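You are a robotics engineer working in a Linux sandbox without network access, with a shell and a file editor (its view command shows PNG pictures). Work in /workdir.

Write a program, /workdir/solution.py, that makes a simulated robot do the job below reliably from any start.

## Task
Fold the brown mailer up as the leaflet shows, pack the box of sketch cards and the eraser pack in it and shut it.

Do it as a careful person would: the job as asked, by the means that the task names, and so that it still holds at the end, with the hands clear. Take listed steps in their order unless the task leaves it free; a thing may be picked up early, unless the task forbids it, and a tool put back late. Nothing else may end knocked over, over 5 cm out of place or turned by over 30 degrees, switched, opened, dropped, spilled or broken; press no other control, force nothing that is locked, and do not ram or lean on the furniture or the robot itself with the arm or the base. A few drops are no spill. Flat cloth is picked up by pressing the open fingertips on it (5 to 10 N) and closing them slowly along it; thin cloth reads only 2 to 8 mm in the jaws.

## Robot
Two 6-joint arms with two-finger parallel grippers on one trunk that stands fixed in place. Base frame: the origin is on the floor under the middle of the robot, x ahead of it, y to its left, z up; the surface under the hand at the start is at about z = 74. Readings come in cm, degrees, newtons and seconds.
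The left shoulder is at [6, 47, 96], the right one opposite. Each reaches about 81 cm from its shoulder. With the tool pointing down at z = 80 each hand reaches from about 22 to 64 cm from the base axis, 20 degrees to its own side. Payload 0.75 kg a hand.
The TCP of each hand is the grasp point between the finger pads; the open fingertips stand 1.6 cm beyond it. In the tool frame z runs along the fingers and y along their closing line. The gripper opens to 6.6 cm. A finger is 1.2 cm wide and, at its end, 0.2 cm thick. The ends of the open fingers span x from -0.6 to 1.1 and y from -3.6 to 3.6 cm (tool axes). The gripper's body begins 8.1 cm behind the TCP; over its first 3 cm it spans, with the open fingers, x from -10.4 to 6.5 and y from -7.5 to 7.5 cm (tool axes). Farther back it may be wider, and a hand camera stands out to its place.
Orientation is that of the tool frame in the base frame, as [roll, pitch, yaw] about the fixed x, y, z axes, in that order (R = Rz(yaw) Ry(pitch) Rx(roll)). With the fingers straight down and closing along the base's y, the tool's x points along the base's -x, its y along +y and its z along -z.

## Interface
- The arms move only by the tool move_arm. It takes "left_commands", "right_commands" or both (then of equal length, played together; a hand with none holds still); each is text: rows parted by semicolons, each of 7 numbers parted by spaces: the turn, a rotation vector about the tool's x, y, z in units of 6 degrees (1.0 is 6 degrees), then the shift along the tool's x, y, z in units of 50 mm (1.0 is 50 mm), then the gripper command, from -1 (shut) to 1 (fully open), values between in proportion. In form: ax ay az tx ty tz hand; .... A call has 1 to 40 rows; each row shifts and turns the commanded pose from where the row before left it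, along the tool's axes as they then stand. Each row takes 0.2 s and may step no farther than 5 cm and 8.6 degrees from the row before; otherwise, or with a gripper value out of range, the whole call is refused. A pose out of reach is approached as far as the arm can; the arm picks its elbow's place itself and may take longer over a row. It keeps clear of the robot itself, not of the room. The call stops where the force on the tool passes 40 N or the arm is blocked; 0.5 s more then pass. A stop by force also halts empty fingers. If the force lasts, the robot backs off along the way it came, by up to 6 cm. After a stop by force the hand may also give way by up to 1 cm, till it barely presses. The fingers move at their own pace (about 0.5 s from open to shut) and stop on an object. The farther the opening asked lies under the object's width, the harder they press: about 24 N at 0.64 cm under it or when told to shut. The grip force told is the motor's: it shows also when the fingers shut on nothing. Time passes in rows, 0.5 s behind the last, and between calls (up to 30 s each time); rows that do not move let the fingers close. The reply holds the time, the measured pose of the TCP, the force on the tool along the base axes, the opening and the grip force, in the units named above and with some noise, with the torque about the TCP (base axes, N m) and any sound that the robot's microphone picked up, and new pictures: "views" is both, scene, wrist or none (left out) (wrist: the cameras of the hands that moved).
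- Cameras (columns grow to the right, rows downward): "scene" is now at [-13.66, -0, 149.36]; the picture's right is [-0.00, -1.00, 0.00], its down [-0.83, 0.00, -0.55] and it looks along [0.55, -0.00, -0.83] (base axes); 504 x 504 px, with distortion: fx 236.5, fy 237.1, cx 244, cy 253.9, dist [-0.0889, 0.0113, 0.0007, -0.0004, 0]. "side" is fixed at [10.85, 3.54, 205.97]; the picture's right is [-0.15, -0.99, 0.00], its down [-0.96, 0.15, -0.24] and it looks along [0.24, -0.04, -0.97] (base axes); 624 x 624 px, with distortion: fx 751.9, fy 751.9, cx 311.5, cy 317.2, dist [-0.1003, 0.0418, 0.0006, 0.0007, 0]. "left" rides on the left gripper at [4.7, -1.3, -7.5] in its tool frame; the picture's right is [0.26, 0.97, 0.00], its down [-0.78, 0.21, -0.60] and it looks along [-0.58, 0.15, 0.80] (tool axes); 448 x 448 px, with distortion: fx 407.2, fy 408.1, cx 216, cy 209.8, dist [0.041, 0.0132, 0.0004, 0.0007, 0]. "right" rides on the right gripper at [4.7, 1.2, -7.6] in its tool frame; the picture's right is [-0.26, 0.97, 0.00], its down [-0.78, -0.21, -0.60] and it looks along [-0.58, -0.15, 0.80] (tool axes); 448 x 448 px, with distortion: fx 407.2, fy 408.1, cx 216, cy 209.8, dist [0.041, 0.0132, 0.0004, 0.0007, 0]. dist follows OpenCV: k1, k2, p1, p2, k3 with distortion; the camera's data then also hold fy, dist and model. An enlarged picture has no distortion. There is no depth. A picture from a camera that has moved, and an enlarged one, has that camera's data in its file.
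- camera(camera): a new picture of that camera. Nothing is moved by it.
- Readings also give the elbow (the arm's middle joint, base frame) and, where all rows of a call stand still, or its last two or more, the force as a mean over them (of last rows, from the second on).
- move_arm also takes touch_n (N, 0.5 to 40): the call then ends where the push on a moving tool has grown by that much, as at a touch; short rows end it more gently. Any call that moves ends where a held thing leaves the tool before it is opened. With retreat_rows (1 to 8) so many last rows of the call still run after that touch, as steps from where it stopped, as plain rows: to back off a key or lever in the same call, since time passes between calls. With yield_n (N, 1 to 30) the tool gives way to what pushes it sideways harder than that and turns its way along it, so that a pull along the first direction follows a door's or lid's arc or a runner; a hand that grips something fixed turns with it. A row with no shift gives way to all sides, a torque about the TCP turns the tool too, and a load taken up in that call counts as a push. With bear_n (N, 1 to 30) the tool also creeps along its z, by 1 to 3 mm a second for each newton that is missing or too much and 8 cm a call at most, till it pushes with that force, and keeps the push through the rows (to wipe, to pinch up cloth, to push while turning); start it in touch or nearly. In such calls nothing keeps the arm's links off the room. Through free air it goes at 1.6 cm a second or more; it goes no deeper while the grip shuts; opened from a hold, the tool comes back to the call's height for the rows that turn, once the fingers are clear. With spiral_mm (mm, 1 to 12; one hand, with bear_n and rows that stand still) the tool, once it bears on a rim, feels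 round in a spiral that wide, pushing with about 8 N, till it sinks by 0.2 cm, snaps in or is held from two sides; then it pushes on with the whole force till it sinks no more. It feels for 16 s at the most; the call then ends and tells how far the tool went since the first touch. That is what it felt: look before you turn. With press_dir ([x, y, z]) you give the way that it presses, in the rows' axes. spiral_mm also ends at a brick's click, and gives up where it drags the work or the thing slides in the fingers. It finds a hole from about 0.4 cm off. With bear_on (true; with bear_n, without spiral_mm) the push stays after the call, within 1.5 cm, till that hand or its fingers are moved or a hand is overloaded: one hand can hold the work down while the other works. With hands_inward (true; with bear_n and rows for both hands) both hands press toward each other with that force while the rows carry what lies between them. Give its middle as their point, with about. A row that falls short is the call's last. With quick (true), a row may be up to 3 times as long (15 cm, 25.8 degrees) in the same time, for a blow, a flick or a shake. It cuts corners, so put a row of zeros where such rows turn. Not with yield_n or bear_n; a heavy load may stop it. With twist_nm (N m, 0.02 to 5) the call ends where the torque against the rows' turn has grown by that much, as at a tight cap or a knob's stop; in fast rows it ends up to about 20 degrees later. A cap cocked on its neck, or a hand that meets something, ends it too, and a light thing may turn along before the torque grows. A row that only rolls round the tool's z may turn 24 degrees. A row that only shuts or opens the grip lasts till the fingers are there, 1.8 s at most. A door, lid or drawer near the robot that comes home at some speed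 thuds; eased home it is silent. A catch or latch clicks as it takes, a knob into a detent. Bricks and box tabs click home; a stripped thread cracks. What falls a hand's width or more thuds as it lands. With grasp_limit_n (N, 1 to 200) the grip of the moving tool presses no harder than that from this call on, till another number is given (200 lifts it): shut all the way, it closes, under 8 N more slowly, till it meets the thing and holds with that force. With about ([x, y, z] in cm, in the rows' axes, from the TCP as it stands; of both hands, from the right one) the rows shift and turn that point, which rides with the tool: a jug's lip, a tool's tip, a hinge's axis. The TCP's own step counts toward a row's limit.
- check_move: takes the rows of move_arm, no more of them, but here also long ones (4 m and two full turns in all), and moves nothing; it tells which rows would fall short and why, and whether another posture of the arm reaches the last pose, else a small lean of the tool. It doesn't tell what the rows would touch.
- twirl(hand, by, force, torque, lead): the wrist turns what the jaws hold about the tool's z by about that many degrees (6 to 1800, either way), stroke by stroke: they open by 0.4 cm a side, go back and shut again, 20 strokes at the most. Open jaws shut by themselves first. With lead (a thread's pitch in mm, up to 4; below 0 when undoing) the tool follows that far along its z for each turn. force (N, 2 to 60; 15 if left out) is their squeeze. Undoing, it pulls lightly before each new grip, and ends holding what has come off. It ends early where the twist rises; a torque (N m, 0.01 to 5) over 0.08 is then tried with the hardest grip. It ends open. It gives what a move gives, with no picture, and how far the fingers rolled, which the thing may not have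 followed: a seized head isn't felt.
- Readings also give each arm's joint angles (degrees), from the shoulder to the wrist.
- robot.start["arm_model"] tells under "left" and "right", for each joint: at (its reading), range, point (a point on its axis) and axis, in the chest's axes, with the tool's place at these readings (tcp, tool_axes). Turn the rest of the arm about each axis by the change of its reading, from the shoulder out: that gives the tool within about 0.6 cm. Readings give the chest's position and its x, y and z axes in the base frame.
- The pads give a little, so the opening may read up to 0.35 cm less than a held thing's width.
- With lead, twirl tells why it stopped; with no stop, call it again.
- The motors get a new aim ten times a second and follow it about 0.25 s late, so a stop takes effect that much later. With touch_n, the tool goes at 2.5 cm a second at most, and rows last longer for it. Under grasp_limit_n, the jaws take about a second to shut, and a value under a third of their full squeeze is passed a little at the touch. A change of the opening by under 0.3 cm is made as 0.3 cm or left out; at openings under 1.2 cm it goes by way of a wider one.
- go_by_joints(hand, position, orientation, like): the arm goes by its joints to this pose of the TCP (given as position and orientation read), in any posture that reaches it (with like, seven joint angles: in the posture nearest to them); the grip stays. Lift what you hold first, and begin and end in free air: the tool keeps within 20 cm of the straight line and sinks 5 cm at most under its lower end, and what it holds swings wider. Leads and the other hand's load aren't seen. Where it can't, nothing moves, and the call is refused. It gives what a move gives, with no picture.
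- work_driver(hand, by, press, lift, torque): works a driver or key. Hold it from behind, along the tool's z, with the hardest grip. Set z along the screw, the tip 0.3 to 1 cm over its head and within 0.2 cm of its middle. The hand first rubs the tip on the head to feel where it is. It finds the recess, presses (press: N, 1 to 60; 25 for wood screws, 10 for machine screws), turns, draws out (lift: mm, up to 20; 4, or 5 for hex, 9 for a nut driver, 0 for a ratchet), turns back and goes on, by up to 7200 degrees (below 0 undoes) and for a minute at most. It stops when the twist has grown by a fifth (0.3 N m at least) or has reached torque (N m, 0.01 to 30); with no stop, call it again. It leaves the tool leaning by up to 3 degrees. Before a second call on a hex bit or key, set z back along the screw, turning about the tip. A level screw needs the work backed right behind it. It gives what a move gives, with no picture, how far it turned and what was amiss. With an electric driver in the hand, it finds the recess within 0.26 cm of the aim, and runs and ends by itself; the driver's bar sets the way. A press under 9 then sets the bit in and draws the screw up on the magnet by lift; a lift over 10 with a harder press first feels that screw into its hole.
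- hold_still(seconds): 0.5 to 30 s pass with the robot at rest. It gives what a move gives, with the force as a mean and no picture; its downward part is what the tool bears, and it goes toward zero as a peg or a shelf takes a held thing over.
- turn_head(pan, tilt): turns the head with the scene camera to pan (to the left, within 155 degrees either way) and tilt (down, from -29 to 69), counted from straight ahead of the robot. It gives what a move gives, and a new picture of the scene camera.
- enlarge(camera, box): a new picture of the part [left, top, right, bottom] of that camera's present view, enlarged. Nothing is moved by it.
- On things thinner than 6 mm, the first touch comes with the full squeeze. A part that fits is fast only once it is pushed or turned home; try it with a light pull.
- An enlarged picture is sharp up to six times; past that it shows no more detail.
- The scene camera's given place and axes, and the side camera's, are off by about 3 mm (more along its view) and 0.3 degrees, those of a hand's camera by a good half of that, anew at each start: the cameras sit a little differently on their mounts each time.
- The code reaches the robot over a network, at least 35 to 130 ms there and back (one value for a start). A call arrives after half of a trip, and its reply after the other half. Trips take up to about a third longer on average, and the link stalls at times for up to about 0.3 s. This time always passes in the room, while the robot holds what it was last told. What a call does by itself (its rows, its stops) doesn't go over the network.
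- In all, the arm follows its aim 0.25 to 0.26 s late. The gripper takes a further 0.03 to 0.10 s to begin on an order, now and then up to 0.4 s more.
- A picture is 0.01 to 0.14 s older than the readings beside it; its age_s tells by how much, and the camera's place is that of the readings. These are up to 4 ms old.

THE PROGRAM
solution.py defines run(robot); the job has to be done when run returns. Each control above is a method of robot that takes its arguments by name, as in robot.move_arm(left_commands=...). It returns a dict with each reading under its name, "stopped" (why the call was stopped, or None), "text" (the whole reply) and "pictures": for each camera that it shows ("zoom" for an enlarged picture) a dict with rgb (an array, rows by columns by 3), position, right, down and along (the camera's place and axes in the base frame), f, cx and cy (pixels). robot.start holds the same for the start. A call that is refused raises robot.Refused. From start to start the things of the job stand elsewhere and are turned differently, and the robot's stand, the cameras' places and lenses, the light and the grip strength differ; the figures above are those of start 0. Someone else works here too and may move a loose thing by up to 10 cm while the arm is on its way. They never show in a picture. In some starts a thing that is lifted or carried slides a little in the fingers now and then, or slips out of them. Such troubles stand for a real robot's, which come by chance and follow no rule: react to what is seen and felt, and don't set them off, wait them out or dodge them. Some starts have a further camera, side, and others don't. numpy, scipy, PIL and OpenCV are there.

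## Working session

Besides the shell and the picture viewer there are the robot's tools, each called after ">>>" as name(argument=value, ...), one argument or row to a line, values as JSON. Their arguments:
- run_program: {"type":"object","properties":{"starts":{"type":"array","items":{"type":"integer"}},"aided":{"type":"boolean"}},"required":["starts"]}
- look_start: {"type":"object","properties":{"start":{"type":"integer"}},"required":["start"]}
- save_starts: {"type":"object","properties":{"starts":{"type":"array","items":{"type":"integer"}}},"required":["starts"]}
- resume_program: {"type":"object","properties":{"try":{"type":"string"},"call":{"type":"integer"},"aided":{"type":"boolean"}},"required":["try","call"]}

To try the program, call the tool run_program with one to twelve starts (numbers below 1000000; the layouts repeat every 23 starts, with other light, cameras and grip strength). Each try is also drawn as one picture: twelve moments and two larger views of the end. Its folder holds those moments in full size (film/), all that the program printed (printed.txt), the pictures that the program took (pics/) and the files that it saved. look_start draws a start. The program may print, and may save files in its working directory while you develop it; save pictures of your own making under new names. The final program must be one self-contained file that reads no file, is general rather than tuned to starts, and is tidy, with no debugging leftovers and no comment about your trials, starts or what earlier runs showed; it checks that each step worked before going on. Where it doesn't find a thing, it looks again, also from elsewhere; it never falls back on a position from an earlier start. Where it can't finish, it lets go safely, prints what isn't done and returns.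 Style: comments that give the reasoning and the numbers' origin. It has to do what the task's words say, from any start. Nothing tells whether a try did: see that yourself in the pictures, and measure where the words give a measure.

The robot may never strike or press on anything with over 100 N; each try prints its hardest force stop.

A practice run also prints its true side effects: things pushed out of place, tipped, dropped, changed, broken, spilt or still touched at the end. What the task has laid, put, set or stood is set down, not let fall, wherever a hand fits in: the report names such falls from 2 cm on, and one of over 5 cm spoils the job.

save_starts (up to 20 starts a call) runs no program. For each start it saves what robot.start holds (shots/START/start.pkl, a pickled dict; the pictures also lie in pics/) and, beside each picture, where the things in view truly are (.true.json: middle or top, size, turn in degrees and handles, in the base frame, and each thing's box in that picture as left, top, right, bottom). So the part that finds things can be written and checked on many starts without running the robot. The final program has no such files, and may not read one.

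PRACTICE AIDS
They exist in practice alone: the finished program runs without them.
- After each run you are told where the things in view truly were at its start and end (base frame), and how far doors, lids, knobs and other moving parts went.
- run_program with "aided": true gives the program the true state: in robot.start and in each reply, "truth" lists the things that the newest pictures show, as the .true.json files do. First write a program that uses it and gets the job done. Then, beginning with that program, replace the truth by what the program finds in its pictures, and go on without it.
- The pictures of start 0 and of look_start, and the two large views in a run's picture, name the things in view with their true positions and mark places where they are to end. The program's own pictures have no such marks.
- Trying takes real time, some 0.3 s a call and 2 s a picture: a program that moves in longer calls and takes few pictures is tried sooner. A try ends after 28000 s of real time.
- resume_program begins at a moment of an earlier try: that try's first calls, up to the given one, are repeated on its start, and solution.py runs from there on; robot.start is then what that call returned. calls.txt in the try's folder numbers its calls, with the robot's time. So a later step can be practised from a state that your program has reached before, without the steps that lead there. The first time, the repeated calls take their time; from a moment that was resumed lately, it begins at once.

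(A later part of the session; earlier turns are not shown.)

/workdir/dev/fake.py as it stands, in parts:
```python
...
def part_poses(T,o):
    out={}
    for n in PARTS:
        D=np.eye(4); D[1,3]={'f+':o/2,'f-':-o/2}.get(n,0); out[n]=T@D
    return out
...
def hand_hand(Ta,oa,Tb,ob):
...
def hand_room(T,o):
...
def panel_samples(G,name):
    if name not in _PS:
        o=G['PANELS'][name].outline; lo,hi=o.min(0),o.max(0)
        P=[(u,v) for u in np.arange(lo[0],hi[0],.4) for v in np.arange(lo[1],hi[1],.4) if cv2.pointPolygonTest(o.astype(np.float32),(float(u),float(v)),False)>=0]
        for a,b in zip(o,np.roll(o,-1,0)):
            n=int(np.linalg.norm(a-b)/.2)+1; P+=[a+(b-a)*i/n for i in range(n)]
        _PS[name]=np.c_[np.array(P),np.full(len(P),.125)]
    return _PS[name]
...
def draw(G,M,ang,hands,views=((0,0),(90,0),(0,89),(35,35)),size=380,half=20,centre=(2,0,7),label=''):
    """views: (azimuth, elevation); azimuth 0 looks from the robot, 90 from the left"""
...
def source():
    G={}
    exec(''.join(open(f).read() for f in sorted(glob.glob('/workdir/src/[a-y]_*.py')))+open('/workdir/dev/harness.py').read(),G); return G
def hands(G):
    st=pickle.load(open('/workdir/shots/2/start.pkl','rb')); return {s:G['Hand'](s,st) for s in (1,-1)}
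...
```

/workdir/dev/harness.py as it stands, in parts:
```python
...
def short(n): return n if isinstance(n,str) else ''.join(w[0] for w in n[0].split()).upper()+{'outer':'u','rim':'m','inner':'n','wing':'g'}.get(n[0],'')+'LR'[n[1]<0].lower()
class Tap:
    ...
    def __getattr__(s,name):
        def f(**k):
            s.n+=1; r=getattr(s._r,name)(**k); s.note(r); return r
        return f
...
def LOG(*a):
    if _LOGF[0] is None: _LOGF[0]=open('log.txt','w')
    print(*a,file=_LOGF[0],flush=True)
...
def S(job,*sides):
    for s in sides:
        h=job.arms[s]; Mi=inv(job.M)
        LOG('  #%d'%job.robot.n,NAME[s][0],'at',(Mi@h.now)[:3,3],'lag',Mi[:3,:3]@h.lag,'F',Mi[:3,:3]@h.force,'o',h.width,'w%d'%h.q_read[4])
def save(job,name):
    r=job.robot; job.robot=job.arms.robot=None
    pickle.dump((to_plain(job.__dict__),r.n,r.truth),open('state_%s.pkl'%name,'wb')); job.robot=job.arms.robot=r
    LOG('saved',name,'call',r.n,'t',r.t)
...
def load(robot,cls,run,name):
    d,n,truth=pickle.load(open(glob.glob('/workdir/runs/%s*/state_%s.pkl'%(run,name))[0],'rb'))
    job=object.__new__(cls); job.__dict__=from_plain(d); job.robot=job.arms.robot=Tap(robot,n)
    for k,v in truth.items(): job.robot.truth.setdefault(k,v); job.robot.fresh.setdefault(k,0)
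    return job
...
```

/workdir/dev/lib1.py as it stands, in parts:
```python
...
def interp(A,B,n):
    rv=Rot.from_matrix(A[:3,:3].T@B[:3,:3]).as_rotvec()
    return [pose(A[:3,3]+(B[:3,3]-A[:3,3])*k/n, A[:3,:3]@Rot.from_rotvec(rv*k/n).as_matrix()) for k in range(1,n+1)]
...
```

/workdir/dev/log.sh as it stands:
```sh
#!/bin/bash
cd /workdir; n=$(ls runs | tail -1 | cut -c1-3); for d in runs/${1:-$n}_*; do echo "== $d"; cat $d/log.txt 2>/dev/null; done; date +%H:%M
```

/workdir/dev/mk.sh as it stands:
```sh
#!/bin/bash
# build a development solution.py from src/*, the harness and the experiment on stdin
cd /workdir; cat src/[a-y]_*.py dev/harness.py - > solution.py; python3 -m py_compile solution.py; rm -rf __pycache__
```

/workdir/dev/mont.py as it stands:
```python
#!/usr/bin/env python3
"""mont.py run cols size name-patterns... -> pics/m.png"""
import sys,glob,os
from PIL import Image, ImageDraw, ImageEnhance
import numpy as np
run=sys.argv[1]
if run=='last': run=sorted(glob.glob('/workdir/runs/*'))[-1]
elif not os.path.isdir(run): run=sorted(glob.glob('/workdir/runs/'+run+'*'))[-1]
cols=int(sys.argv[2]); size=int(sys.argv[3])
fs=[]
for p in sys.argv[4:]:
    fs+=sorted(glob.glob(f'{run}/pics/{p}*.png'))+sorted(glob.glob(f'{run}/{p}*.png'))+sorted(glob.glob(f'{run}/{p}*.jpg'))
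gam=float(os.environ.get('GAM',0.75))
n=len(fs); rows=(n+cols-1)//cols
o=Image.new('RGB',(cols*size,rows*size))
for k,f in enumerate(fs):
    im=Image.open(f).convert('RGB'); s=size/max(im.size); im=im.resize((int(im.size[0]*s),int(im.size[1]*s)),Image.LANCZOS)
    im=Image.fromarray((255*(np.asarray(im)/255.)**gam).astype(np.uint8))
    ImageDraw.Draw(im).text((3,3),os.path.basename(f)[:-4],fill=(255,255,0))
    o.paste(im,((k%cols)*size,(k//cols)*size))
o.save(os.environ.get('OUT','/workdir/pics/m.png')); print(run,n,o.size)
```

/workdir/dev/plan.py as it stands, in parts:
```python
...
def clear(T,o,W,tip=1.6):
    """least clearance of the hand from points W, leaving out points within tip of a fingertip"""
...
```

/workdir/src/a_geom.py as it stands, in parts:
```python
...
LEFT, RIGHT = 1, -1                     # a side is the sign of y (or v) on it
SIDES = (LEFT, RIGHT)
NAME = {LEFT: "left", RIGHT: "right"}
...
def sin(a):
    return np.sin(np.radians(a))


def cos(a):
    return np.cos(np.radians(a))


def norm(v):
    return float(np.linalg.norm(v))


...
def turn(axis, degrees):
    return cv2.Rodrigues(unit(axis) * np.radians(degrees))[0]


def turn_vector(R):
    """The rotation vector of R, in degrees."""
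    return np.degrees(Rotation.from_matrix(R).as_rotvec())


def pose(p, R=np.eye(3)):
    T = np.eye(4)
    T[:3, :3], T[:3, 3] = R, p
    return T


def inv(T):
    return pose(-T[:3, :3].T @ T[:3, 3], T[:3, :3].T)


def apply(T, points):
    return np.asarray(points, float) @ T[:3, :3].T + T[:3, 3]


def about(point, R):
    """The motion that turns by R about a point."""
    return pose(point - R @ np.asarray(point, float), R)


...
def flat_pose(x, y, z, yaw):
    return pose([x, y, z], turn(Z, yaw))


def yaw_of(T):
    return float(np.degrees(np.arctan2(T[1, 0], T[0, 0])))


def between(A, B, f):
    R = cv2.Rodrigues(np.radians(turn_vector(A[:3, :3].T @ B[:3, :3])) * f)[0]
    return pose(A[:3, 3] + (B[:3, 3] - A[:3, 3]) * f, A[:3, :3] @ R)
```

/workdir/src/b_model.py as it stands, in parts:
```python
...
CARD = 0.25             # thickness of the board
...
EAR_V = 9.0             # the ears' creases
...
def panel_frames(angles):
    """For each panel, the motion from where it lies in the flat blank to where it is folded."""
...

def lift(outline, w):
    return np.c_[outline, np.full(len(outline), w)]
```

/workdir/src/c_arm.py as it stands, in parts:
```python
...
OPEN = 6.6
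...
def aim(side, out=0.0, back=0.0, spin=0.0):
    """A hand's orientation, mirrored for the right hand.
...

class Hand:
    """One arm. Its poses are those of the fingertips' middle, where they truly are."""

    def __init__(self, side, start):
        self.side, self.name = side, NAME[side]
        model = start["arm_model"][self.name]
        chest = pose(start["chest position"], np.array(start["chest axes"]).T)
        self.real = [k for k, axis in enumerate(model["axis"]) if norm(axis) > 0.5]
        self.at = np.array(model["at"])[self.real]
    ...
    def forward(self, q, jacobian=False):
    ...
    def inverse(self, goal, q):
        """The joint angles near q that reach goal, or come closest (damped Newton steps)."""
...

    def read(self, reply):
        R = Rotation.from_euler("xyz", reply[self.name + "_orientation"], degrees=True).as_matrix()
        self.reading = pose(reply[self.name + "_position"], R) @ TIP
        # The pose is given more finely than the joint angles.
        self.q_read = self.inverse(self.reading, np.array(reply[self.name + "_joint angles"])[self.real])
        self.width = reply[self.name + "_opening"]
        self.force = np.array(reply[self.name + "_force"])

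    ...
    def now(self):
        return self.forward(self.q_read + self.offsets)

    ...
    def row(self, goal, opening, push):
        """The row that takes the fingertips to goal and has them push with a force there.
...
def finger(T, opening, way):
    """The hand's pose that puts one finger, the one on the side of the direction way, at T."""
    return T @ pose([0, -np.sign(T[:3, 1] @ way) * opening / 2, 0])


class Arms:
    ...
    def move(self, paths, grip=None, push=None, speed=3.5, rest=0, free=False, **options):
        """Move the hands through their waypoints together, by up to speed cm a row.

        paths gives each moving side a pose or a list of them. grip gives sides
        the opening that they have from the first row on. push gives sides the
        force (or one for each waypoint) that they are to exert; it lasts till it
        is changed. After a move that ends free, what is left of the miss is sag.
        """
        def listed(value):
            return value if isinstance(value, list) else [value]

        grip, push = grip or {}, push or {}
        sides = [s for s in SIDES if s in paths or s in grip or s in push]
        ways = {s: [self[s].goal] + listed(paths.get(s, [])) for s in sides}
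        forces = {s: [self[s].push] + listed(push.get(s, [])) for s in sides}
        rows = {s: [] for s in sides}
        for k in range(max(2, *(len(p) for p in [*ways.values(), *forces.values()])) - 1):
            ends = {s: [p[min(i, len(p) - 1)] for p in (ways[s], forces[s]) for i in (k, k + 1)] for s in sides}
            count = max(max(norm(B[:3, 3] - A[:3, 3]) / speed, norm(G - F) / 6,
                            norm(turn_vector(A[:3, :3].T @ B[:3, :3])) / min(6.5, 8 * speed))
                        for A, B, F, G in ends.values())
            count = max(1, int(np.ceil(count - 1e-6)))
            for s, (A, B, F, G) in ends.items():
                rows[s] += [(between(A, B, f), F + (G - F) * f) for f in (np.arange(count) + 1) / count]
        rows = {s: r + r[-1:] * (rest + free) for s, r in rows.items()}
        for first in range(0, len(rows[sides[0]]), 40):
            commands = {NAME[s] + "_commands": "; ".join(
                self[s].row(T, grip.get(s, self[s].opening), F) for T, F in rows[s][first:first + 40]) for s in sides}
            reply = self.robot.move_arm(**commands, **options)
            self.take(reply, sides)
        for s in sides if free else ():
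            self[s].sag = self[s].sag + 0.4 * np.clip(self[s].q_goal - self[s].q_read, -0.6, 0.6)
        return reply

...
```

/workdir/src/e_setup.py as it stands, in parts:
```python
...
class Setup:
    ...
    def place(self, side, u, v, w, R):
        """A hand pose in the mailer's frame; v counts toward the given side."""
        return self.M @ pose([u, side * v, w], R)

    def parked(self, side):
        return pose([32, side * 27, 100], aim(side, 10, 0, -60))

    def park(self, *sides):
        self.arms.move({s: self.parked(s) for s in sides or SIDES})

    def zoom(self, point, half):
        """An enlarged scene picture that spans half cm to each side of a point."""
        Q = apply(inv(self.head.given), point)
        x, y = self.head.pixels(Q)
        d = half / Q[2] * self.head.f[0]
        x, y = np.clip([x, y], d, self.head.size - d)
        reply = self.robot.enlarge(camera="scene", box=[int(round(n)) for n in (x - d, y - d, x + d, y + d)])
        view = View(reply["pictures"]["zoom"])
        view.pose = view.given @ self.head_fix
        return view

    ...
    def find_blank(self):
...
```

```bash
cd /workdir; python3 - <<'EOF'
import re
s=open('src/c_arm.py').read()
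s=s.replace('''        paths gives each moving side a pose or a list of them. grip gives sides
        the opening that they have from the first row on. push gives sides the
        force (or one for each waypoint) that they are to exert; it lasts till it
        is changed. After a move that ends free, what is left of the miss is sag.''','''        paths gives each moving side a pose or a list of them. grip gives sides the
        opening, and push the force that they are to exert, as one value or one for
        each waypoint; both last till they are changed. After a move that ends free,
        what is left of the miss is taken for sag.''')
old=s[s.index("        ways = {s: [self[s].goal]"):s.index("            reply = self.robot.move_arm")]
new='''        tracks = {s: [[self[s].goal] + listed(paths.get(s, [])), [self[s].push] + listed(push.get(s, [])),
                      [self[s].opening] + listed(grip.get(s, []))] for s in sides}
        rows = {s: [] for s in sides}
        for k in range(max(2, *(len(p) for s in sides for p in tracks[s])) - 1):
            ends = {s: [p[min(i, len(p) - 1)] for p in tracks[s] for i in (k, k + 1)] for s in sides}
            count = max(max(norm(B[:3, 3] - A[:3, 3]) / speed, norm(G - F) / 6, abs(b - a) / 2.5,
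                            norm(turn_vector(A[:3, :3].T @ B[:3, :3])) / min(6.5, 8 * speed))
                        for A, B, F, G, a, b in ends.values())
            count = max(1, int(np.ceil(count - 1e-6)))
            for s, (A, B, F, G, a, b) in ends.items():
                rows[s] += [(between(A, B, f), a + (b - a) * f, F + (G - F) * f) for f in (np.arange(count) + 1) / count]
        rows = {s: r + r[-1:] * (rest + free) for s, r in rows.items()}
        for first in range(0, len(rows[sides[0]]), 40):
            commands = {NAME[s] + "_commands": "; ".join(self[s].row(*row) for row in rows[s][first:first + 40])
                        for s in sides}
'''
s=s.replace(old,new)
open('src/c_arm.py','w').write(s)
s=open('src/e_setup.py').read()
s=re.sub(r"        print\('cal'.*\n","",s)
open('src/e_setup.py','w').write(s)
s=open('src/b_model.py').read()
s=s.replace('''def lift(outline''','''def folded(name, angles, u, v, above=0.0):
    """Where a point of a panel lies when folded; above counts from the middle of the board."""
    return apply(panel_frames(angles)[name], [u, v, CARD / 2 + above])


def lift(outline''')
open('src/b_model.py','w').write(s)
EOF
cat > src/g_fold.py <<'EOF'
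# ---------------------------------------------------------------------------
# Folding
# ---------------------------------------------------------------------------

def blend(x, table):
    """Interpolate the rows of a table by its first column."""
    table = np.array(table, float)
    return [np.interp(x, table[:, 0], column) for column in table[:, 1:].T]


def steps(a, b, size=10):
    return list(np.linspace(a, b, int(np.ceil(abs(b - a) / size)) + 1))


def shifted(T, by):
    return pose(by) @ T


class Fold(Setup):
    def along(self, side, u, v, w):
        """A vector in the mailer's frame; v counts toward the given side."""
        return self.M[:3, :3] @ [u, side * v, w]

    def hold(self, side, T, opening=OPEN, force=14):
        """Press the fingertips down at T."""
        self.arms.move({side: [shifted(T, 9 * Z), shifted(T, 1.2 * Z)]}, grip={side: opening}, free=True)
        self.arms.move({side: [T, T]}, push={side: [0 * Z, -force * Z]}, speed=0.6)

    def unhold(self, side, *more):
        T = self.arms[side].goal
        self.arms.move({side: [T, shifted(T, 1.2 * Z), *(more or [shifted(T, 9 * Z)])]}, push={side: 0 * Z})

    def drag(self, goal, spots):
        """Slide the mailer to the pose goal, with one hand pressed on it at each spot."""
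        starts = {s: self.place(s, *spots[s], CARD, aim(s, 20, -5, -90)) for s in SIDES}
        self.arms.move({s: [shifted(T, 8 * Z), shifted(T, Z)] for s, T in starts.items()},
                       grip={s: 0 for s in SIDES}, free=True)
        self.arms.move({s: [T, T] for s, T in starts.items()}, push={s: [0 * Z, -7 * Z] for s in SIDES}, speed=0.5)
        motion = goal @ inv(self.M)
        ends = {s: apply(motion, self.arms[s].now[:3, 3]) for s in SIDES}
        self.arms.move({s: [between(np.eye(4), motion, f) @ T for f in (0.25, 0.5, 0.75, 1)]
                        for s, T in starts.items()}, speed=0.8)
        for _ in range(3):          # friction holds the soft arms back
            miss = {s: (ends[s] - self.arms[s].now[:3, 3]) * [1, 1, 0] for s in SIDES}
            if max(map(norm, miss.values())) < 0.12:
                break
            self.arms.move({s: shifted(self.arms[s].goal, miss[s]) for s in SIDES}, speed=0.3)
        slack = {s: shifted(self.arms[s].goal, -self.arms[s].lag * [1, 1, 0]) for s in SIDES}
        self.arms.move({s: [T, T, shifted(T, Z), shifted(T, 8 * Z)] for s, T in slack.items()},
                       push={s: [-7 * Z, 0 * Z] for s in SIDES})
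        self.park()

    def pry(self, side, u, crease, edge, top, force=3.5):
        """Raise a flat panel that points to the side by the friction of a fingertip on its edge."""
        opening, outward = 4.2, self.along(side, 0, 1, 0)

        def at(angle, beyond=0.0):
            tip = apply(about([u, crease, CARD / 2], turn(X, angle)), [u, edge + beyond, 0.0])
            return finger(self.place(side, *tip, aim(side, 10 - 0.7 * angle, 0, 0)), opening, outward)

        self.arms.move({side: [shifted(at(0, 0.6), 8 * Z), shifted(at(0, 0.6), Z)]}, grip={side: opening}, free=True)
        self.arms.move({side: [at(0, 0.6), at(0, 0.6), at(0), at(0)]}, speed=0.3,
                       push={side: [0 * Z, -2 * Z, -2 * Z, -force * outward]})
        S(self, side)
        angles = steps(0, top, 4)
        self.arms.move({side: [at(a) for a in angles]}, speed=0.25,
                       push={side: [self.along(side, 0, -force * cos(a), -force * sin(a)) for a in angles]})
        S(self, side); T_(self, 'pried')
        self.arms.move({side: [at(top), at(top, 1.0), shifted(at(top, 1.5), 6 * Z)]}, push={side: 0 * Z}, speed=1)

    def scoop_wall(self, side, name, top):
        """Slide the lower finger under the raised ear and lift the front or back wall with it."""
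        end = 1 if name == "back" else -1
        R, opening = aim(side, 56, 0, 0), OPEN

        def at(angle, v=8.0):
            u, _, w = folded(name, {name: angle}, end * 9.8, 0, -0.85)
            return finger(self.place(side, u, v, max(w, 0.25), R), opening, -Z)

        self.arms.move({side: [shifted(at(0, 16), 8 * Z), shifted(at(0, 16), 0.6 * Z)]}, grip={side: opening}, free=True)
        self.arms.move({side: [at(0, 15.5), at(0, 8)]}, speed=0.6)
        S(self, side); T_(self, 'under')
        self.arms.move({side: [at(a) for a in steps(10, top)]}, speed=0.5)
        S(self, side); T_(self, 'lifted')
        self.arms.move({side: [at(a) for a in steps(top, 20)] + [at(20, 16), shifted(at(20, 17), 8 * Z)]}, speed=0.8)
EOF
cat >> dev/harness.py <<'EOF'
T_=T
EOF
dev/mk.sh <<'EOF'
def run(robot):
    j=load(robot,Fold,'014','cal')
    j.drag(flat_pose(34,0,74,0),{s:(0,12) for s in SIDES})
    j.find_blank(); LOG(j.M[:2,3],yaw_of(j.M)); T(j,'dragged')
    save(j,'drag')
    j.hold(RIGHT,j.place(RIGHT,8.3,-1,CARD,aim(RIGHT,25,0,-90)),3.0)
    j.pry(LEFT,8,9,14.42,36)
    T(j,'after pry')
    j.park(LEFT); j.unhold(RIGHT)
    j.hold(RIGHT,j.place(RIGHT,-3,-1,CARD,aim(RIGHT,0,-35,0)),OPEN,16)
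    S(j,RIGHT)
    j.scoop_wall(LEFT,'back',75)
    T(j,'after scoop')
    save(j,'b1')
EOF
```

```text
(no output)
```

>>> resume_program(
  try="014_start2",
  call=19,
  aided=true,
)

```text
start 2: the program crashed; ended at 73 s after 19 calls; force stops 0; side effects: mailer back is still touched; picture: runs/021_start2/film.png
truly, at the start (base frame, cm): brown mailer middle [36.1, 1.2, 74.1], turned -97.0 degrees; box of sketch cards middle [46.7, -21.0, 74.9], turned 114.0 degrees; brown mailer inside top [36.5, 1.1, 74.3], turned -97.0 degrees; eraser pack middle [49.8, 29.0, 74.9], turned 160.0 degrees; brown mailer right wall top middle [34.3, -13.7, 74.1], turned to 0.0 degrees (shut 90.0, open 0.0); brown mailer right outer wall middle [34.7, -10.7, 74.1], turned to -0.0 degrees (shut 90.0, open 0.0); brown mailer right inner wall middle [34.0, -16.6, 74.1], turned to 0.0 degrees (shut 90.0, open 0.0); brown mailer right front ear middle [26.3, -9.3, 74.1], turned to -0.0 degrees (shut 90.0, open 0.0); brown mailer right back ear middle [43.1, -11.3, 74.1], turned to 0.0 degrees (shut 90.0, open 0.0); brown mailer left front ear middle [29.1, 13.7, 74.1], turned to -0.0 degrees (shut 90.0, open 0.0); brown mailer left outer wall middle [37.5, 13.1, 74.1], turned to -0.0 degrees (shut 90.0, open 0.0); brown mailer left wall top middle [37.9, 16.1, 74.1], turned to 0.0 degrees (shut 90.0, open 0.0); brown mailer front wall middle [27.6, 2.2, 74.1], turned to 0.0 degrees (shut 90.0, open 0.0); brown mailer left inner wall middle [38.2, 19.0, 74.1], turned to 0.0 degrees (shut 90.0, open 0.0); brown mailer back wall middle [44.6, 0.2, 74.1], turned to -0.0 degrees (shut 90.0, open 0.0); brown mailer right lid wing middle [51.9, -10.9, 74.1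], turned to 0.0 degrees (shut 90.0, open 0.0)
truly, at the end (base frame, cm): brown mailer middle [35.7, 0.2, 74.2], turned -92.0 degrees; box of sketch cards middle [46.7, -21.0, 74.9], turned 114.0 degrees; brown mailer inside top [36.1, 0.2, 74.3], turned -92.0 degrees; eraser pack middle [49.8, 29.0, 74.9], turned 160.0 degrees; brown mailer back wall middle [44.3, -0.2, 74.1], turned to 0.0 degrees (shut 90.0, open 0.0); brown mailer left wall top middle [36.3, 15.2, 74.2], turned to 0.1 degrees (shut 90.0, open 0.0); brown mailer left inner wall middle [36.4, 18.1, 74.2], turned to -0.0 degrees (shut 90.0, open 0.0); brown mailer lid middle [52.6, -0.5, 74.2], turned to 0.0 degrees (shut 90.0, open 0.0); brown mailer left outer wall middle [36.2, 12.2, 74.2], turned to 0.0 degrees (shut 90.0, open 0.0); brown mailer left back ear middle [44.6, 11.4, 74.3], turned to 3.1 degrees (shut 90.0, open 0.0); brown mailer right back ear middle [43.7, -11.7, 74.2], turned to 0.0 degrees (shut 90.0, open 0.0); brown mailer left lid wing middle [53.2, 9.6, 74.2], turned to 0.1 degrees (shut 90.0, open 0.0); brown mailer right lid wing middle [52.4, -10.6, 74.2], turned to 0.1 degrees (shut 90.0, open 0.0); brown mailer right outer wall middle [35.2, -11.8, 74.2], turned to 0.0 degrees (shut 90.0, open 0.0); brown mailer left front ear middle [27.7, 12.1, 74.2], turned to 0.0 degrees (shut 90.0, open 0.0); brown mailer tuck flap middle [60.7, -0.8, 74.2], turned to -0.0 degrees (shut 90.0, open 0.0)
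truly, parts that move: brown mailer right wall top turns from 90 (shut) to 0 (open) degrees: 0 at the start, 0 to 0.2 on the way, 0.2 at the end; brown mailer right outer wall turns from 90 (shut) to 0 (open) degrees: -0 at the start, -0 to -0 on the way, 0 at the end; brown mailer right inner wall turns from 90 (shut) to 0 (open) degrees: 0 at the start, 0 to 0 on the way, -0 at the end; brown mailer right front ear turns from 90 (shut) to 0 (open) degrees: -0 at the start, -0 to -0 on the way, 0 at the end; brown mailer right back ear turns from 90 (shut) to 0 (open) degrees: 0 at the start, 0 to 0 on the way, 0 at the end; brown mailer left front ear turns from 90 (shut) to 0 (open) degrees: -0 at the start, -0 to -0 on the way, 0 at the end; brown mailer left outer wall turns from 90 (shut) to 0 (open) degrees: -0 at the start, -0 to -0 on the way, 0 at the end; brown mailer left wall top turns from 90 (shut) to 0 (open) degrees: 0 at the start, 0 to 0.1 on the way, 0.1 at the end
Traceback (most recent call last):
  File "solution.py", line 762, in run
    j.park(LEFT); j.unhold(RIGHT)
    ~~~~~~^^^^^^
  File "solution.py", line 524, in park
    self.arms.move({s: self.parked(s) for s in sides or SIDES})
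    ~~~~~~~~~~~~~~^^^^^^^^^^^^^^^^^^^^^^^^^^^^^^^^^^^^^^^^^^^^^
  File "solution.py", line 316, in move
    self.take(reply, sides)
    ~~~~~~~~~^^^^^^^^^^^^^^
  File "solution.py", line 328, in take
    raise Trouble("a move was cut short: %s" % (reply["stopped"] or [v for k, v in reply.items() if " hand" in k]))
<run_path>.Trouble: a move was cut short: stopped in row 3 (left hand): the arm was blocked; the commanded pose is now the measured one
```

```bash
cd /workdir; dev/log.sh; ls runs/$(ls runs | tail -1)/pics
```

```text
== runs/021_start2
[34.23  0.21] -0.7740893562772763
T#29 dragged [34.9, 0.2, 74.2] 0.0 tilt 0 
saved drag call 29 t 53.2
  #33 l at [ 7.93 12.48  0.4 ] lag [ 0.07 -0.13 -0.03] F [-3.61  8.05  4.6 ] o 4.37 w44
   >> the left wrist leant on something, up to 18 N
  #34 l at [ 9.46 13.15  2.75] lag [-1.46 -1.72 -0.09] F [-6.85 11.11  3.4 ] o 4.23 w76
T#35 pried [35.8, -0.1, 74.2] -2.0 tilt 0 BEl=3
   >> the left wrist leant on something, up to 19 N
T#37 after pry [35.7, 0.2, 74.1] -2.0 tilt 0 BEl=3
   >> stopped in row 3 (left hand): the arm was blocked; the commanded pose is now the measured one
04:21
037_zoom.json
037_zoom.png
038_zoom.json
038_zoom.png
039_zoom.json
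039_zoom.png
048_zoom.json
048_zoom.png
050_zoom.json
050_zoom.png
```

```bash
cd /workdir; dev/mont.py last 2 450 048 050
```

```text
/workdir/runs/021_start2 2 (900, 450)
```

View /workdir/pics/m.png

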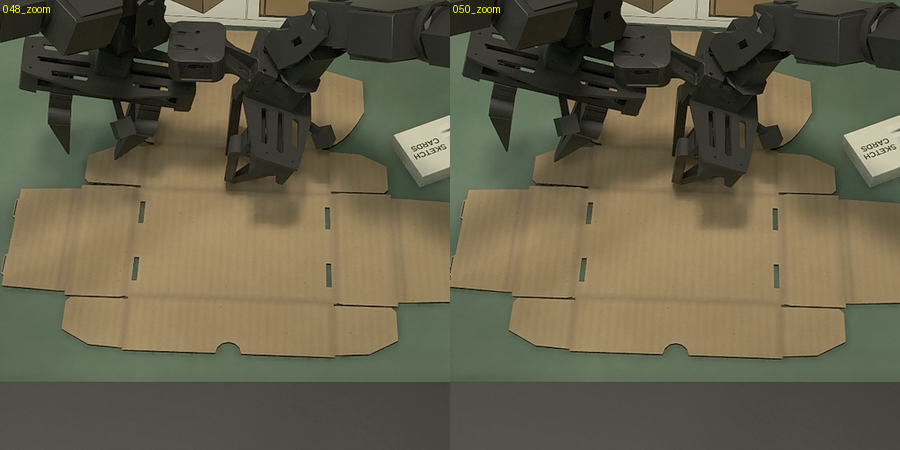

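```bash
cd /workdir; cat > dev/dry.py <<'EOF'
#!/usr/bin/env python3
"""dry.py <<EOF ... script using j ... EOF : runs the program's motions with ideal arms and reports tight places."""
import sys; sys.path.insert(0,'/workdir/dev'); import fake,numpy as np,cv2,traceback,pickle
G=fake.source(); globals().update({k:v for k,v in G.items() if k[0]!='_'})
NOTES=[]; SHOTS=[]
def noted(job,angles):
    def deco(f):
        def g(*a,**k):
            T=f(*a,**k); NOTES.append((T,angles(*a,**k))); return T
        return g
    return deco
G['noted']=noted
for n in ('S','T_','T','LOG'): G[n]=lambda *a,**k:None
def hand_cloud(T,o,k=3): return np.vstack([apply(P,fake.PARTS[a]['S'][::k]) for a,P in fake.part_poses(T,o).items()])
def card_gaps(M,ang,T,o):
    F=panel_frames(ang); PP=fake.part_poses(T,o); out={}; c=apply(T,[0,0,-11])
    tips=[apply(T,[0,sg*o/2,0]) for sg in (1,-1)]
    for n in F:
        W=apply(M@F[n],fake.panel_samples(G,n)); W=W[np.linalg.norm(W-c,axis=1)<15]
        if not len(W): continue
        for a,P in PP.items():
            V=W[np.linalg.norm(W-tips[a=='f-'],axis=1)>1.7] if a[0]=='f' else W
            if len(V):
                d=fake.sd(a,P,V).min()-.125
                if d<(.1 if a[0]=='f' else 1.0): out[short(n)+'/'+(a[0] if a[0]=='f' else a)]=min(d,out.get(short(n)+'/'+a[0],9))
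    return out
class DryArms(Arms):
    def __init__(s,job):
        s.job=job; s.hands=fake.hands(G); s.quiet=False
        for k,h in s.hands.items():
            A=job.parked(k); h.q_goal=h.q_read=h.inverse(A,h.at); h.opening=h.width=OPEN; h.sag=np.zeros(6)
            def row(goal,opening,push,h=h):
                s.rows.setdefault(h.side,[]).append((goal,opening)); h.push=push; return ''
            h.row=row
        s.rows={}; s.robot=s
    def move_arm(s,**k):
        rows,s.rows=s.rows,{}; n=len(next(iter(rows.values()))); bad={}
        def low(key,v,i):
            if v<bad.get(key,(99,))[0]: bad[key]=(v,i)
        for i in range(n):
            for k,r in rows.items():
                h=s[k]; T,o=r[i]; q=h.inverse(T,h.q_goal); t=NAME[k][0]+':'
                if np.abs(q-h.q_goal).max()>22: low(t+'jump',-np.abs(q-h.q_goal).max(),i)
                h.q_goal=h.q_read=q; h.opening=h.width=o
                reach=norm(T[:3,3]-21.55*T[:3,2]-[6,k*47,96]); m=np.minimum(q-h.limits[:,0],h.limits[:,1]-q)
                if reach>57.5: low(t+'reach',58.5-reach,i)
                if m.min()<10: low(t+'limit%d'%(m.argmin()+1),m.min(),i)
                if q[4]<15: low(t+'pitch',q[4],i)
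            if s.quiet or (i%2 and i<n-1): continue
            ang=dict(s.job.angles)
            for k,r in rows.items():
                if NOTES:
                    d=[norm(N[:3,3]-r[i][0][:3,3])+norm(N[:3,:3]-r[i][0][:3,:3]) for N,_ in NOTES]
                    if min(d)<1: ang.update(NOTES[int(np.argmin(d))][1])
            for k,h in s.hands.items():
                T,o=h.goal,h.opening; t=NAME[k][0]+':'
                if k in rows or ang!=s.job.angles:
                    for key,v in card_gaps(s.job.M,ang,T,o).items(): low(t+key,v,i)
                if k in rows:
                    d,a,w=fake.hand_room(T,o)
                    if d<(1.5 if w=='plate' else .8): low(t+w+'/'+a,d,i)
            hh=fake.hand_hand(s[1].goal,s[1].opening,s[-1].goal,s[-1].opening)
            if hh[0]<2.5: low('HH/%s/%s'%hh[1:],hh[0],i)
            s.last=ang
        if bad:
            fr=[f for f in traceback.extract_stack() if f.name not in('move','move_arm','<module>')]
            print('%s:%s [%d]'%(fr[-1].name if fr else '',(fr[-1].lineno if fr else 0),n),' '.join('%s=%.1f@%d'%(k,*v) for k,v in bad.items()))
        return {'stopped':None}
    def take(s,reply,moved): pass
def dry(cls,x=34,angles=None):
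    j=object.__new__(cls); j.M=flat_pose(x,0,74,0); j.angles=dict(angles or {}); j.arms=DryArms(j); j.robot=None; j.dry=True; return j
def snap(j,ang=None): SHOTS.append((j.M,{**j.angles,**(ang or {})},[(h.goal,h.opening) for h in j.arms.hands.values()]))
exec(sys.stdin.read())
if SHOTS: cv2.imwrite('/workdir/pics/m.png',np.vstack([fake.draw(G,M,a,h,size=300) for M,a,h in SHOTS])[...,::-1])
EOF
chmod +x dev/dry.py
cat >> dev/harness.py <<'EOF'
def noted(job,angles): return lambda f:f
EOF
python3 - <<'EOF'
s=open('/workdir/src/g_fold.py').read()
s=s.replace('''        def at(angle, v=8.0):''','''        @noted(self, lambda angle, v=8: {name: angle, (name + " ear", side): 30 if v < 12 else 8})
        def at(angle, v=8.0):''')
open('/workdir/src/g_fold.py','w').write(s)
EOF
time dev/dry.py <<'EOF'
for hp in ((8.3,-1,25,0,-90),(8.3,-3,25,0,0),(8.3,-3,30,0,90),(8.3,-4,20,-10,-30)):
    print(hp); j=dry(Fold)
    j.hold(RIGHT,j.place(RIGHT,*hp[:2],CARD,aim(RIGHT,*hp[2:])),0)
    j.pry(LEFT,8,9,14.42,36)
j.park(LEFT); j.unhold(RIGHT)
j.hold(RIGHT,j.place(RIGHT,-3,-1,CARD,aim(RIGHT,0,-35,0)),OPEN,16)
j.scoop_wall(LEFT,'back',75)
EOF
```

```text
(8.3, -1, 25, 0, -90)
pry:665 [13] HH/rail/d405=1.3@10
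pry:666 [8] HH/rail/d405=1.8@0
pry:670 [19] HH/rail/d405=1.6@4 HH/wrist/d405=-1.3@18
pry:673 [9] HH/wrist/d405=-1.3@0 HH/rail/d405=-1.6@6
(8.3, -3, 25, 0, 0)
pry:665 [13] HH/rail/rail=1.0@12
pry:666 [8] HH/rail/rail=0.5@6
pry:670 [19] HH/rail/rail=-1.4@10
pry:673 [9] HH/rail/rail=-1.4@0 HH/f-/rail=1.6@8
(8.3, -3, 30, 0, 90)
pry:670 [19] HH/rail/cam=-0.7@14
pry:673 [9] HH/rail/cam=-0.7@2 HH/f-/cam=2.0@6
(8.3, -4, 20, -10, -30)
pry:665 [13] HH/f-/rail=1.8@10 HH/rail/rail=0.6@12
pry:666 [8] HH/rail/rail=0.0@6
pry:670 [19] HH/rail/rail=-1.5@16
pry:673 [9] HH/rail/rail=-1.5@0 HH/rail/d405=-1.2@4
park:524 [10] HH/f-/rail=2.0@0
scoop_wall:686 [15] l:BEl/f=-0.8@14
scoop_wall:688 [14] l:BEl/f=-0.6@6 l:Wgl/rail=-0.7@13 l:lid/f=-0.9@13 l:Wgl/f=-1.0@13
scoop_wall:690 [28] l:lid/f=-0.9@0 l:BEl/f=-0.4@4 l:Wgl/f=-1.0@0 l:Wgl/rail=-0.7@0
real	0m1.683s
user	0m1.747s
sys	0m0.061s
```

```bash
cd /workdir; python3 - <<'EOF'
s=open('/workdir/src/g_fold.py').read()
s=s.replace('''        R, opening = aim(side, 56, 0, 0), OPEN
''','''        opening = OPEN
''').replace('''            return finger(self.place(side, u, v, max(w, 0.25), R), opening, -Z)''','''            R = turn(Y, -end * 0.3 * angle) @ aim(side, 56, 0, 0)
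            return finger(self.place(side, u, v, max(w, 0.25), R), opening, -Z)''')
open('/workdir/src/g_fold.py','w').write(s)
EOF
dev/dry.py <<'EOF'
for hp in ((8.3,-6,30,0,90),(8.3,-6,25,-20,0),(8.3,-7,25,-10,0),(8.3,-7,25,0,-90)):
    print(hp); j=dry(Fold)
    j.hold(RIGHT,j.place(RIGHT,hp[0],-hp[1],CARD,aim(RIGHT,*hp[2:])),0)
    j.pry(LEFT,8,9,14.42,36)
j.park(LEFT); j.unhold(RIGHT)
j.hold(RIGHT,j.place(RIGHT,-3,-1,CARD,aim(RIGHT,0,-35,0)),OPEN,16)
j.scoop_wall(LEFT,'back',75)
EOF
```

```text
(8.3, -6, 30, 0, 90)
(8.3, -6, 25, -20, 0)
hold:630 [15] r:pitch=11.2@13
hold:631 [6] r:pitch=9.8@2
(8.3, -7, 25, -10, 0)
(8.3, -7, 25, 0, -90)
scoop_wall:687 [15] l:BEl/f=-0.8@14
scoop_wall:689 [14] l:BEl/f=-0.7@8
scoop_wall:691 [28] l:BEl/f=-0.4@2
```

```bash
cd /workdir; dev/mk.sh <<'EOF'
def run(robot):
    j=load(robot,Fold,'021','drag')
    j.hold(RIGHT,j.place(RIGHT,8.3,6,CARD,aim(RIGHT,25,0,-90)),3.0)
    j.pry(LEFT,8,9,14.42,36)
    T(j,'after pry')
    j.park(LEFT); j.unhold(RIGHT)
    j.hold(RIGHT,j.place(RIGHT,-3,-1,CARD,aim(RIGHT,0,-35,0)),OPEN,16)
    S(j,RIGHT)
    j.scoop_wall(LEFT,'back',75)
    T(j,'after scoop')
    save(j,'b1')
EOF
```

```text
(no output)
```

>>> resume_program(
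  try="021_start2",
  call=29,
  aided=true,
)

```text
start 2: the program ran to its end; ended at 99 s after 19 calls; force stops 0; side effects: mailer is still touched; picture: runs/022_start2/film.png
truly, at the start (base frame, cm): brown mailer middle [36.1, 1.2, 74.1], turned -97.0 degrees; box of sketch cards middle [46.7, -21.0, 74.9], turned 114.0 degrees; brown mailer inside top [36.5, 1.1, 74.3], turned -97.0 degrees; eraser pack middle [49.8, 29.0, 74.9], turned 160.0 degrees; brown mailer right wall top middle [34.3, -13.7, 74.1], turned to 0.0 degrees (shut 90.0, open 0.0); brown mailer right outer wall middle [34.7, -10.7, 74.1], turned to -0.0 degrees (shut 90.0, open 0.0); brown mailer right inner wall middle [34.0, -16.6, 74.1], turned to 0.0 degrees (shut 90.0, open 0.0); brown mailer right front ear middle [26.3, -9.3, 74.1], turned to -0.0 degrees (shut 90.0, open 0.0); brown mailer right back ear middle [43.1, -11.3, 74.1], turned to 0.0 degrees (shut 90.0, open 0.0); brown mailer left front ear middle [29.1, 13.7, 74.1], turned to -0.0 degrees (shut 90.0, open 0.0); brown mailer left outer wall middle [37.5, 13.1, 74.1], turned to -0.0 degrees (shut 90.0, open 0.0); brown mailer left wall top middle [37.9, 16.1, 74.1], turned to 0.0 degrees (shut 90.0, open 0.0); brown mailer front wall middle [27.6, 2.2, 74.1], turned to 0.0 degrees (shut 90.0, open 0.0); brown mailer left inner wall middle [38.2, 19.0, 74.1], turned to 0.0 degrees (shut 90.0, open 0.0); brown mailer back wall middle [44.6, 0.2, 74.1], turned to -0.0 degrees (shut 90.0, open 0.0); brown mailer right lid wing middle [51.9, -10.9, 74.1], turned to 0.0 degrees (shut 90.0, open 0.0)
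truly, at the end (base frame, cm): brown mailer middle [35.1, 0.4, 74.1], turned -92.0 degrees; box of sketch cards middle [46.7, -21.0, 74.9], turned 114.0 degrees; brown mailer inside top [35.5, 0.4, 74.3], turned -92.0 degrees; eraser pack middle [49.8, 29.0, 74.9], turned 160.0 degrees; brown mailer front wall middle [26.6, 0.7, 74.2], turned to 0.9 degrees (shut 90.0, open 0.0); brown mailer left back ear middle [43.8, 9.9, 76.6], turned to 72.9 degrees (shut 90.0, open 0.0); brown mailer left front ear middle [27.1, 12.3, 74.2], turned to 0.0 degrees (shut 90.0, open 0.0); brown mailer left outer wall middle [35.5, 12.4, 74.2], turned to 0.5 degrees (shut 90.0, open 0.0); brown mailer back wall middle [43.7, 0.2, 74.1], turned to -0.0 degrees (shut 90.0, open 0.0); brown mailer right front ear middle [26.3, -10.9, 74.2], turned to 0.0 degrees (shut 90.0, open 0.0); brown mailer right outer wall middle [34.7, -11.6, 74.2], turned to 0.7 degrees (shut 90.0, open 0.0); brown mailer left wall top middle [35.6, 15.4, 74.2], turned to 0.1 degrees (shut 90.0, open 0.0); brown mailer left inner wall middle [35.7, 18.3, 74.2], turned to -0.0 degrees (shut 90.0, open 0.0); brown mailer left lid wing middle [52.5, 10.0, 74.2], turned to 0.0 degrees (shut 90.0, open 0.0); brown mailer right wall top middle [34.6, -14.6, 74.2], turned to 0.2 degrees (shut 90.0, open 0.0); brown mailer right back ear middle [43.2, -11.4, 74.2], turned to 0.0 degrees (shut 90.0, open 0.0)
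truly, parts that move: brown mailer right wall top turns from 90 (shut) to 0 (open) degrees: 0 at the start, 0 to 0.2 on the way, 0.2 at the end; brown mailer right outer wall turns from 90 (shut) to 0 (open) degrees: -0 at the start, -0 to 1.2 on the way, 0.7 at the end; brown mailer right inner wall turns from 90 (shut) to 0 (open) degrees: 0 at the start, 0 to 0 on the way, -0 at the end; brown mailer right front ear turns from 90 (shut) to 0 (open) degrees: -0 at the start, -0 to -0 on the way, 0 at the end; brown mailer right back ear turns from 90 (shut) to 0 (open) degrees: 0 at the start, 0 to 0 on the way, 0 at the end; brown mailer left front ear turns from 90 (shut) to 0 (open) degrees: -0 at the start, -0 to -0 on the way, 0 at the end; brown mailer left outer wall turns from 90 (shut) to 0 (open) degrees: -0 at the start, -0 to 1.1 on the way, 0.5 at the end; brown mailer left wall top turns from 90 (shut) to 0 (open) degrees: 0 at the start, 0 to 0.1 on the way, 0.1 at the end
```

```bash
cd /workdir; dev/log.sh; dev/mont.py last 3 400 04[7-9] 05 06
```

```text
== runs/022_start2
  #33 l at [ 7.73 12.47  0.41] lag [ 0.27 -0.12 -0.05] F [-5.13  9.93  7.7 ] o 4.39 w44
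  #34 l at [ 7.79 11.76  2.22] lag [ 0.21 -0.33  0.43] F [-7.47 12.9   3.4 ] o 4.39 w76
T#35 pried [35.0, 0.4, 74.2] 0.0 tilt 0 BEl=30
T#37 after pry [35.1, 0.4, 74.2] 0.0 tilt 0 BEl=10
  #41 r at [-3.05  1.16  0.51] lag [ 0.05 -0.16 -0.26] F [ 0.85 -3.39 22.8 ] o 6.39 w49
  #43 l at [10.7   7.44  2.79] lag [-0.9  -1.28  0.19] F [-7.44 10.3   5.5 ] o 6.42 w44
T#44 under [35.2, 0.4, 74.1] -2.0 tilt 0 BEl=33 back=2
  #45 l at [8.11 7.79 5.31] lag [-1.43 -1.64  0.89] F [ 7.89  0.81 -7.  ] o 6.51 w35
T#46 lifted [35.1, 0.5, 74.6] -2.0 tilt 5 BEl=73 Our=1 Oul=1 back=9 front=5
T#48 after scoop [35.1, 0.4, 74.1] -2.0 tilt 0 BEl=73 Our=1 front=1
saved b1 call 48 t 99.3
04:23
/workdir/runs/022_start2 5 (1200, 800)
```

```bash
cd /workdir; python3 - <<'EOF'
s=open('src/c_arm.py').read()
s=s.replace('''    def read(self, reply):''','''    def swing(self, goal):
        """Waypoints to goal, on a straight line, that turn the hand the way round that its joints allow."""
        start, first = self.goal, self.q_goal + self.offsets
        last = first
        for f in (0.25, 0.5, 0.75, 1):
            last = self.inverse(between(start, goal, f), last)
        if last[4] < 0:                 # the wrist's other posture
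            last = last * [1, 1, 1, 1, -1, 1] + [0, 0, 0, 180, 0, 180]
        last = self.inverse(goal, (last + 180) % 360 - 180)
        count = int(np.abs(last - first).max() / 25) + 1
        return [pose(between(start, goal, f)[:3, 3], self.forward(first + (last - first) * f)[:3, :3])
                for f in (np.arange(count) + 1) / count]

    def read(self, reply):''')
s=s.replace('''class Hand:''','''def mirrored(side, T):
    """The pose for either hand that matches the left hand's pose T."""
    return np.diag([1, side, 1, 1]) @ T @ np.diag([1, side, 1, 1])


def shifted(T, by):
    return pose(by) @ T


class Hand:''')
open('src/c_arm.py','w').write(s)
s=open('src/e_setup.py').read()
s=s.replace('''    def park(self, *sides):
        self.arms.move({s: self.parked(s) for s in sides or SIDES})
''','''    def park(self, *sides):
        self.arms.move({s: self.arms[s].swing(self.parked(s)) for s in sides or SIDES})

    def leave(self, side, *ways, **options):
        """Go by some waypoints to the parking place, without turning the hand further."""
        last = ways[-1] if ways else self.arms[side].goal
        self.arms.move({side: [*ways, pose(self.parked(side)[:3, 3], last[:3, :3])]}, **options)

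    def come(self, side, *ways, opening):
        """Turn the hand at the parking place, then go through waypoints that lie in free air."""
        turned = self.arms[side].swing(pose(self.parked(side)[:3, 3], ways[0][:3, :3]))
        self.arms.move({side: [*turned, *ways]}, grip={side: opening}, free=True)
''')
open('src/e_setup.py','w').write(s)
s=open('src/g_fold.py').read()
s=s.replace('''def shifted(T, by):
    return pose(by) @ T


''','')
a=s.index("    def hold("); b=s.index("    def drag(")
s=s[:a]+'''    def hold(self, side, T, opening=OPEN, force=14):
        """Press the fingertips down at T."""
        self.come(side, shifted(T, 9 * Z), shifted(T, 1.2 * Z), opening=opening)
        self.arms.move({side: [T, T]}, push={side: [0 * Z, -force * Z]}, speed=0.6)

    def unhold(self, side):
        T = self.arms[side].goal
        self.leave(side, T, shifted(T, 1.2 * Z), shifted(T, 8 * Z - 3 * T[:3, 2]), push={side: 0 * Z})

'''+s[b:]
s=s.replace("self.arms.move({side: [shifted(at(0, 0.6), 8 * Z), shifted(at(0, 0.6), Z)]}, grip={side: opening}, free=True)","self.come(side, shifted(at(0, 0.6), 8 * Z), shifted(at(0, 0.6), Z), opening=opening)")
s=s.replace('''        self.arms.move({side: [at(top), at(top, 1.0), shifted(at(top, 1.5), 6 * Z)]}, push={side: 0 * Z}, speed=1)
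''','''        self.arms.move({side: [at(top), at(top, 1.0)]}, push={side: 0 * Z}, speed=0.5)
        self.leave(side, shifted(at(top, 1.5), 6 * Z))
''')
s=s[:s.index("    def scoop_wall")]+'''    def raise_wall(self, side, name, peak):
        """Take the front or back wall by the ear that is pried up, and bend it over to the angle peak."""
        end, ear = (1 if name == "back" else -1), (name + " ear", LEFT)

        @noted(self, lambda wall, bend, *more: {name: wall, (ear[0], side): bend})
        def fork(wall, bend, swivel, opening, depth=1.6, under=0.0):
            F = panel_frames({name: wall, ear: bend})[ear]
            R = turn(Z, -end * swivel) @ np.array([[end, 0, 0], [0, 0, -1], [0, end, 0]])
            return self.M @ mirrored(side, F @ pose([end * 9.6, EAR_V + depth, opening / 2 - under], R))

        def scoop(bend, depth, under):
            tip = folded(ear, {ear: bend}, end * 8.8, EAR_V + depth, -CARD / 2 - under)
            R = fork(0, 45, 5, 3.5)[:3, :3]
            return finger(pose(apply(self.M, np.maximum(tip, [-99, 0, 0.25]) * [1, side, 1]), R), 3.5, -Z)

        self.come(side, shifted(scoop(0, 6.4, 0), 8 * Z), shifted(scoop(0, 6.4, 0), 0.8 * Z), opening=3.5)
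        self.arms.move({side: [scoop(0, 6.2, 0), scoop(0, 4.6, 0)] + [scoop(a, 4.4, 0.6 - a / 100) for a in steps(15, 45)]
                        + [fork(0, 45, 5, 3.5, 1.6, 0.1)]}, speed=0.5)
        S(self, side); T_(self, 'under')
        table = [(0, 45, 5, 1.0), (30, 40, 18, 0.8), (60, 22, 32, 0.8), (90, 2, 40, 0.8), (120, -14, 40, 0.8), (165, -36, 40, 0.8)]
        self.arms.move({side: [fork(a, *blend(a, table)) for a in steps(0, 90)]}, grip={side: [1.0, 0.8]}, speed=0.6)
        S(self, side); T_(self, 'up')

        def pinch(angle):
            return fork(angle, *blend(angle, table)[:2], CARD)

        self.arms.move({side: [pinch(90)] * 2}, grip={side: 0}, push={side: [0 * Z, -5 * Z]}, rest=2)
        self.unhold(-side)
        S(self, side); T_(self, 'alone')
        self.arms.move({side: [pinch(a) for a in steps(90, peak)]}, speed=0.6)
        self.robot.hold_still(seconds=12)
        S(self, side); T_(self, 'peak')
        self.arms.move({side: [pinch(a) for a in steps(peak, 90)]}, speed=0.6)
        S(self, side); T_(self, 'back')
        self.arms.move({side: [pinch(90)] * 2}, push={side: 0 * Z}, grip={side: [0, 4]}, rest=1)
        self.leave(side, pinch(90) @ pose(-8 * Z))
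'''
open('src/g_fold.py','w').write(s)
s=open('dev/dry.py').read()
s=s.replace("j.robot=None;","j.robot=Dummy();").replace("def dry(","class Dummy:\n    def __getattr__(s,n): return lambda **k:{}\ndef dry(")
open('dev/dry.py','w').write(s)
EOF
dev/dry.py <<'EOF'
j=dry(Fold)
j.hold(RIGHT,j.place(RIGHT,8.3,6,CARD,aim(RIGHT,25,0,-90)),3.0)
j.pry(LEFT,8,9,14.42,36)
j.unhold(RIGHT)
j.hold(RIGHT,j.place(RIGHT,-1,0,CARD,aim(RIGHT,0,-30,0)),OPEN,14)
j.raise_wall(LEFT,'back',152)
print('front'); NOTES.clear()
j=dry(Fold,37.5,{'back':88})
j.hold(RIGHT,j.place(RIGHT,-8.3,6,CARD,aim(RIGHT,25,0,-90)),3.0)
j.pry(LEFT,-8,9,14.42,36)
j.unhold(RIGHT)
j.hold(RIGHT,j.place(RIGHT,-1.5,2,CARD,aim(RIGHT,30,0,-90)),4,14)
j.raise_wall(LEFT,'front',152)
EOF
```

```text
come:556 [40] l:limit6=4.5@29
raise_wall:724 [26] l:BEl/f=-0.2@6 l:Wgl/cam=0.9@25
raise_wall:730 [4] l:BEl/f=-0.0@0 l:Wgl/cam=0.9@0
raise_wall:733 [22] l:BEl/f=-0.4@2 l:Wgl/cam=0.8@10
raise_wall:736 [22] l:BEl/f=-0.2@14 l:Wgl/cam=0.8@14
raise_wall:738 [4] l:BEl/f=-0.0@0 l:Wgl/cam=0.9@0
front
come:556 [14] r:tuck/rail=0.4@10 r:lid/rail=0.1@12 r:Wgr/rail=0.1@12
hold:659 [6] r:lid/rail=0.0@2 r:Wgr/rail=0.0@2
raise_wall:720 [20] r:lid/rail=0.0@18 r:Wgr/rail=0.0@18
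raise_wall:724 [26] r:lid/rail=0.0@0 r:Wgr/rail=0.0@0 l:FEl/f=-0.2@6 r:front/f=-0.3@24
raise_wall:730 [4] l:FEl/f=-0.0@0 r:front/f=-0.3@0 r:lid/rail=0.0@0 r:Wgr/rail=0.0@0
leave:551 [16] r:lid/rail=0.0@0 r:Wgr/rail=0.0@0 r:tuck/rail=0.4@6
raise_wall:733 [22] l:FEl/f=-0.4@2 l:Wgl/cam=0.4@21
raise_wall:736 [22] l:FEl/f=-0.2@14 l:Wgl/cam=0.4@0
raise_wall:738 [4] l:FEl/f=-0.0@0
```

```bash
cd /workdir; sed -i 's/(60, 22, 32, 0.8), (90, 2, 40, 0.8), (120, -14, 40, 0.8), (165, -36, 40, 0.8)/(60, 22, 30, 0.8), (90, 2, 35, 0.8), (120, -14, 35, 0.8), (165, -38, 35, 0.8)/; s/fork(0, 45, 5,/fork(0, 45, 15,/g; s/(0, 45, 5, 1.0), (30, 40, 18/(0, 45, 15, 1.0), (30, 40, 22/' src/g_fold.py
dev/dry.py <<'EOF'
j=dry(Fold)
j.hold(RIGHT,j.place(RIGHT,-1,0,CARD,aim(RIGHT,0,-30,0)),OPEN,14)
j.raise_wall(LEFT,'back',152)
EOF
dev/mk.sh <<'EOF'
def run(robot):
    j=load(robot,Fold,'021','drag')
    j.hold(RIGHT,j.place(RIGHT,8.3,6,CARD,aim(RIGHT,25,0,-90)),3.0)
    j.pry(LEFT,8,9,14.42,36)
    j.unhold(RIGHT)
    j.hold(RIGHT,j.place(RIGHT,-1,0,CARD,aim(RIGHT,0,-30,0)),OPEN,14)
    T(j,'after pry')
    save(j,'pried')
    j.raise_wall(LEFT,'back',152)
    T(j,'after raise')
    save(j,'b1')
EOF
```

```text
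come:556 [15] l:limit6=4.6@3
raise_wall:724 [26] l:BEl/f=-0.2@6
raise_wall:730 [4] l:BEl/f=-0.0@0
raise_wall:733 [22] l:BEl/f=-0.4@2
raise_wall:736 [22] l:BEl/f=-0.2@14
raise_wall:738 [4] l:BEl/f=-0.0@0
```

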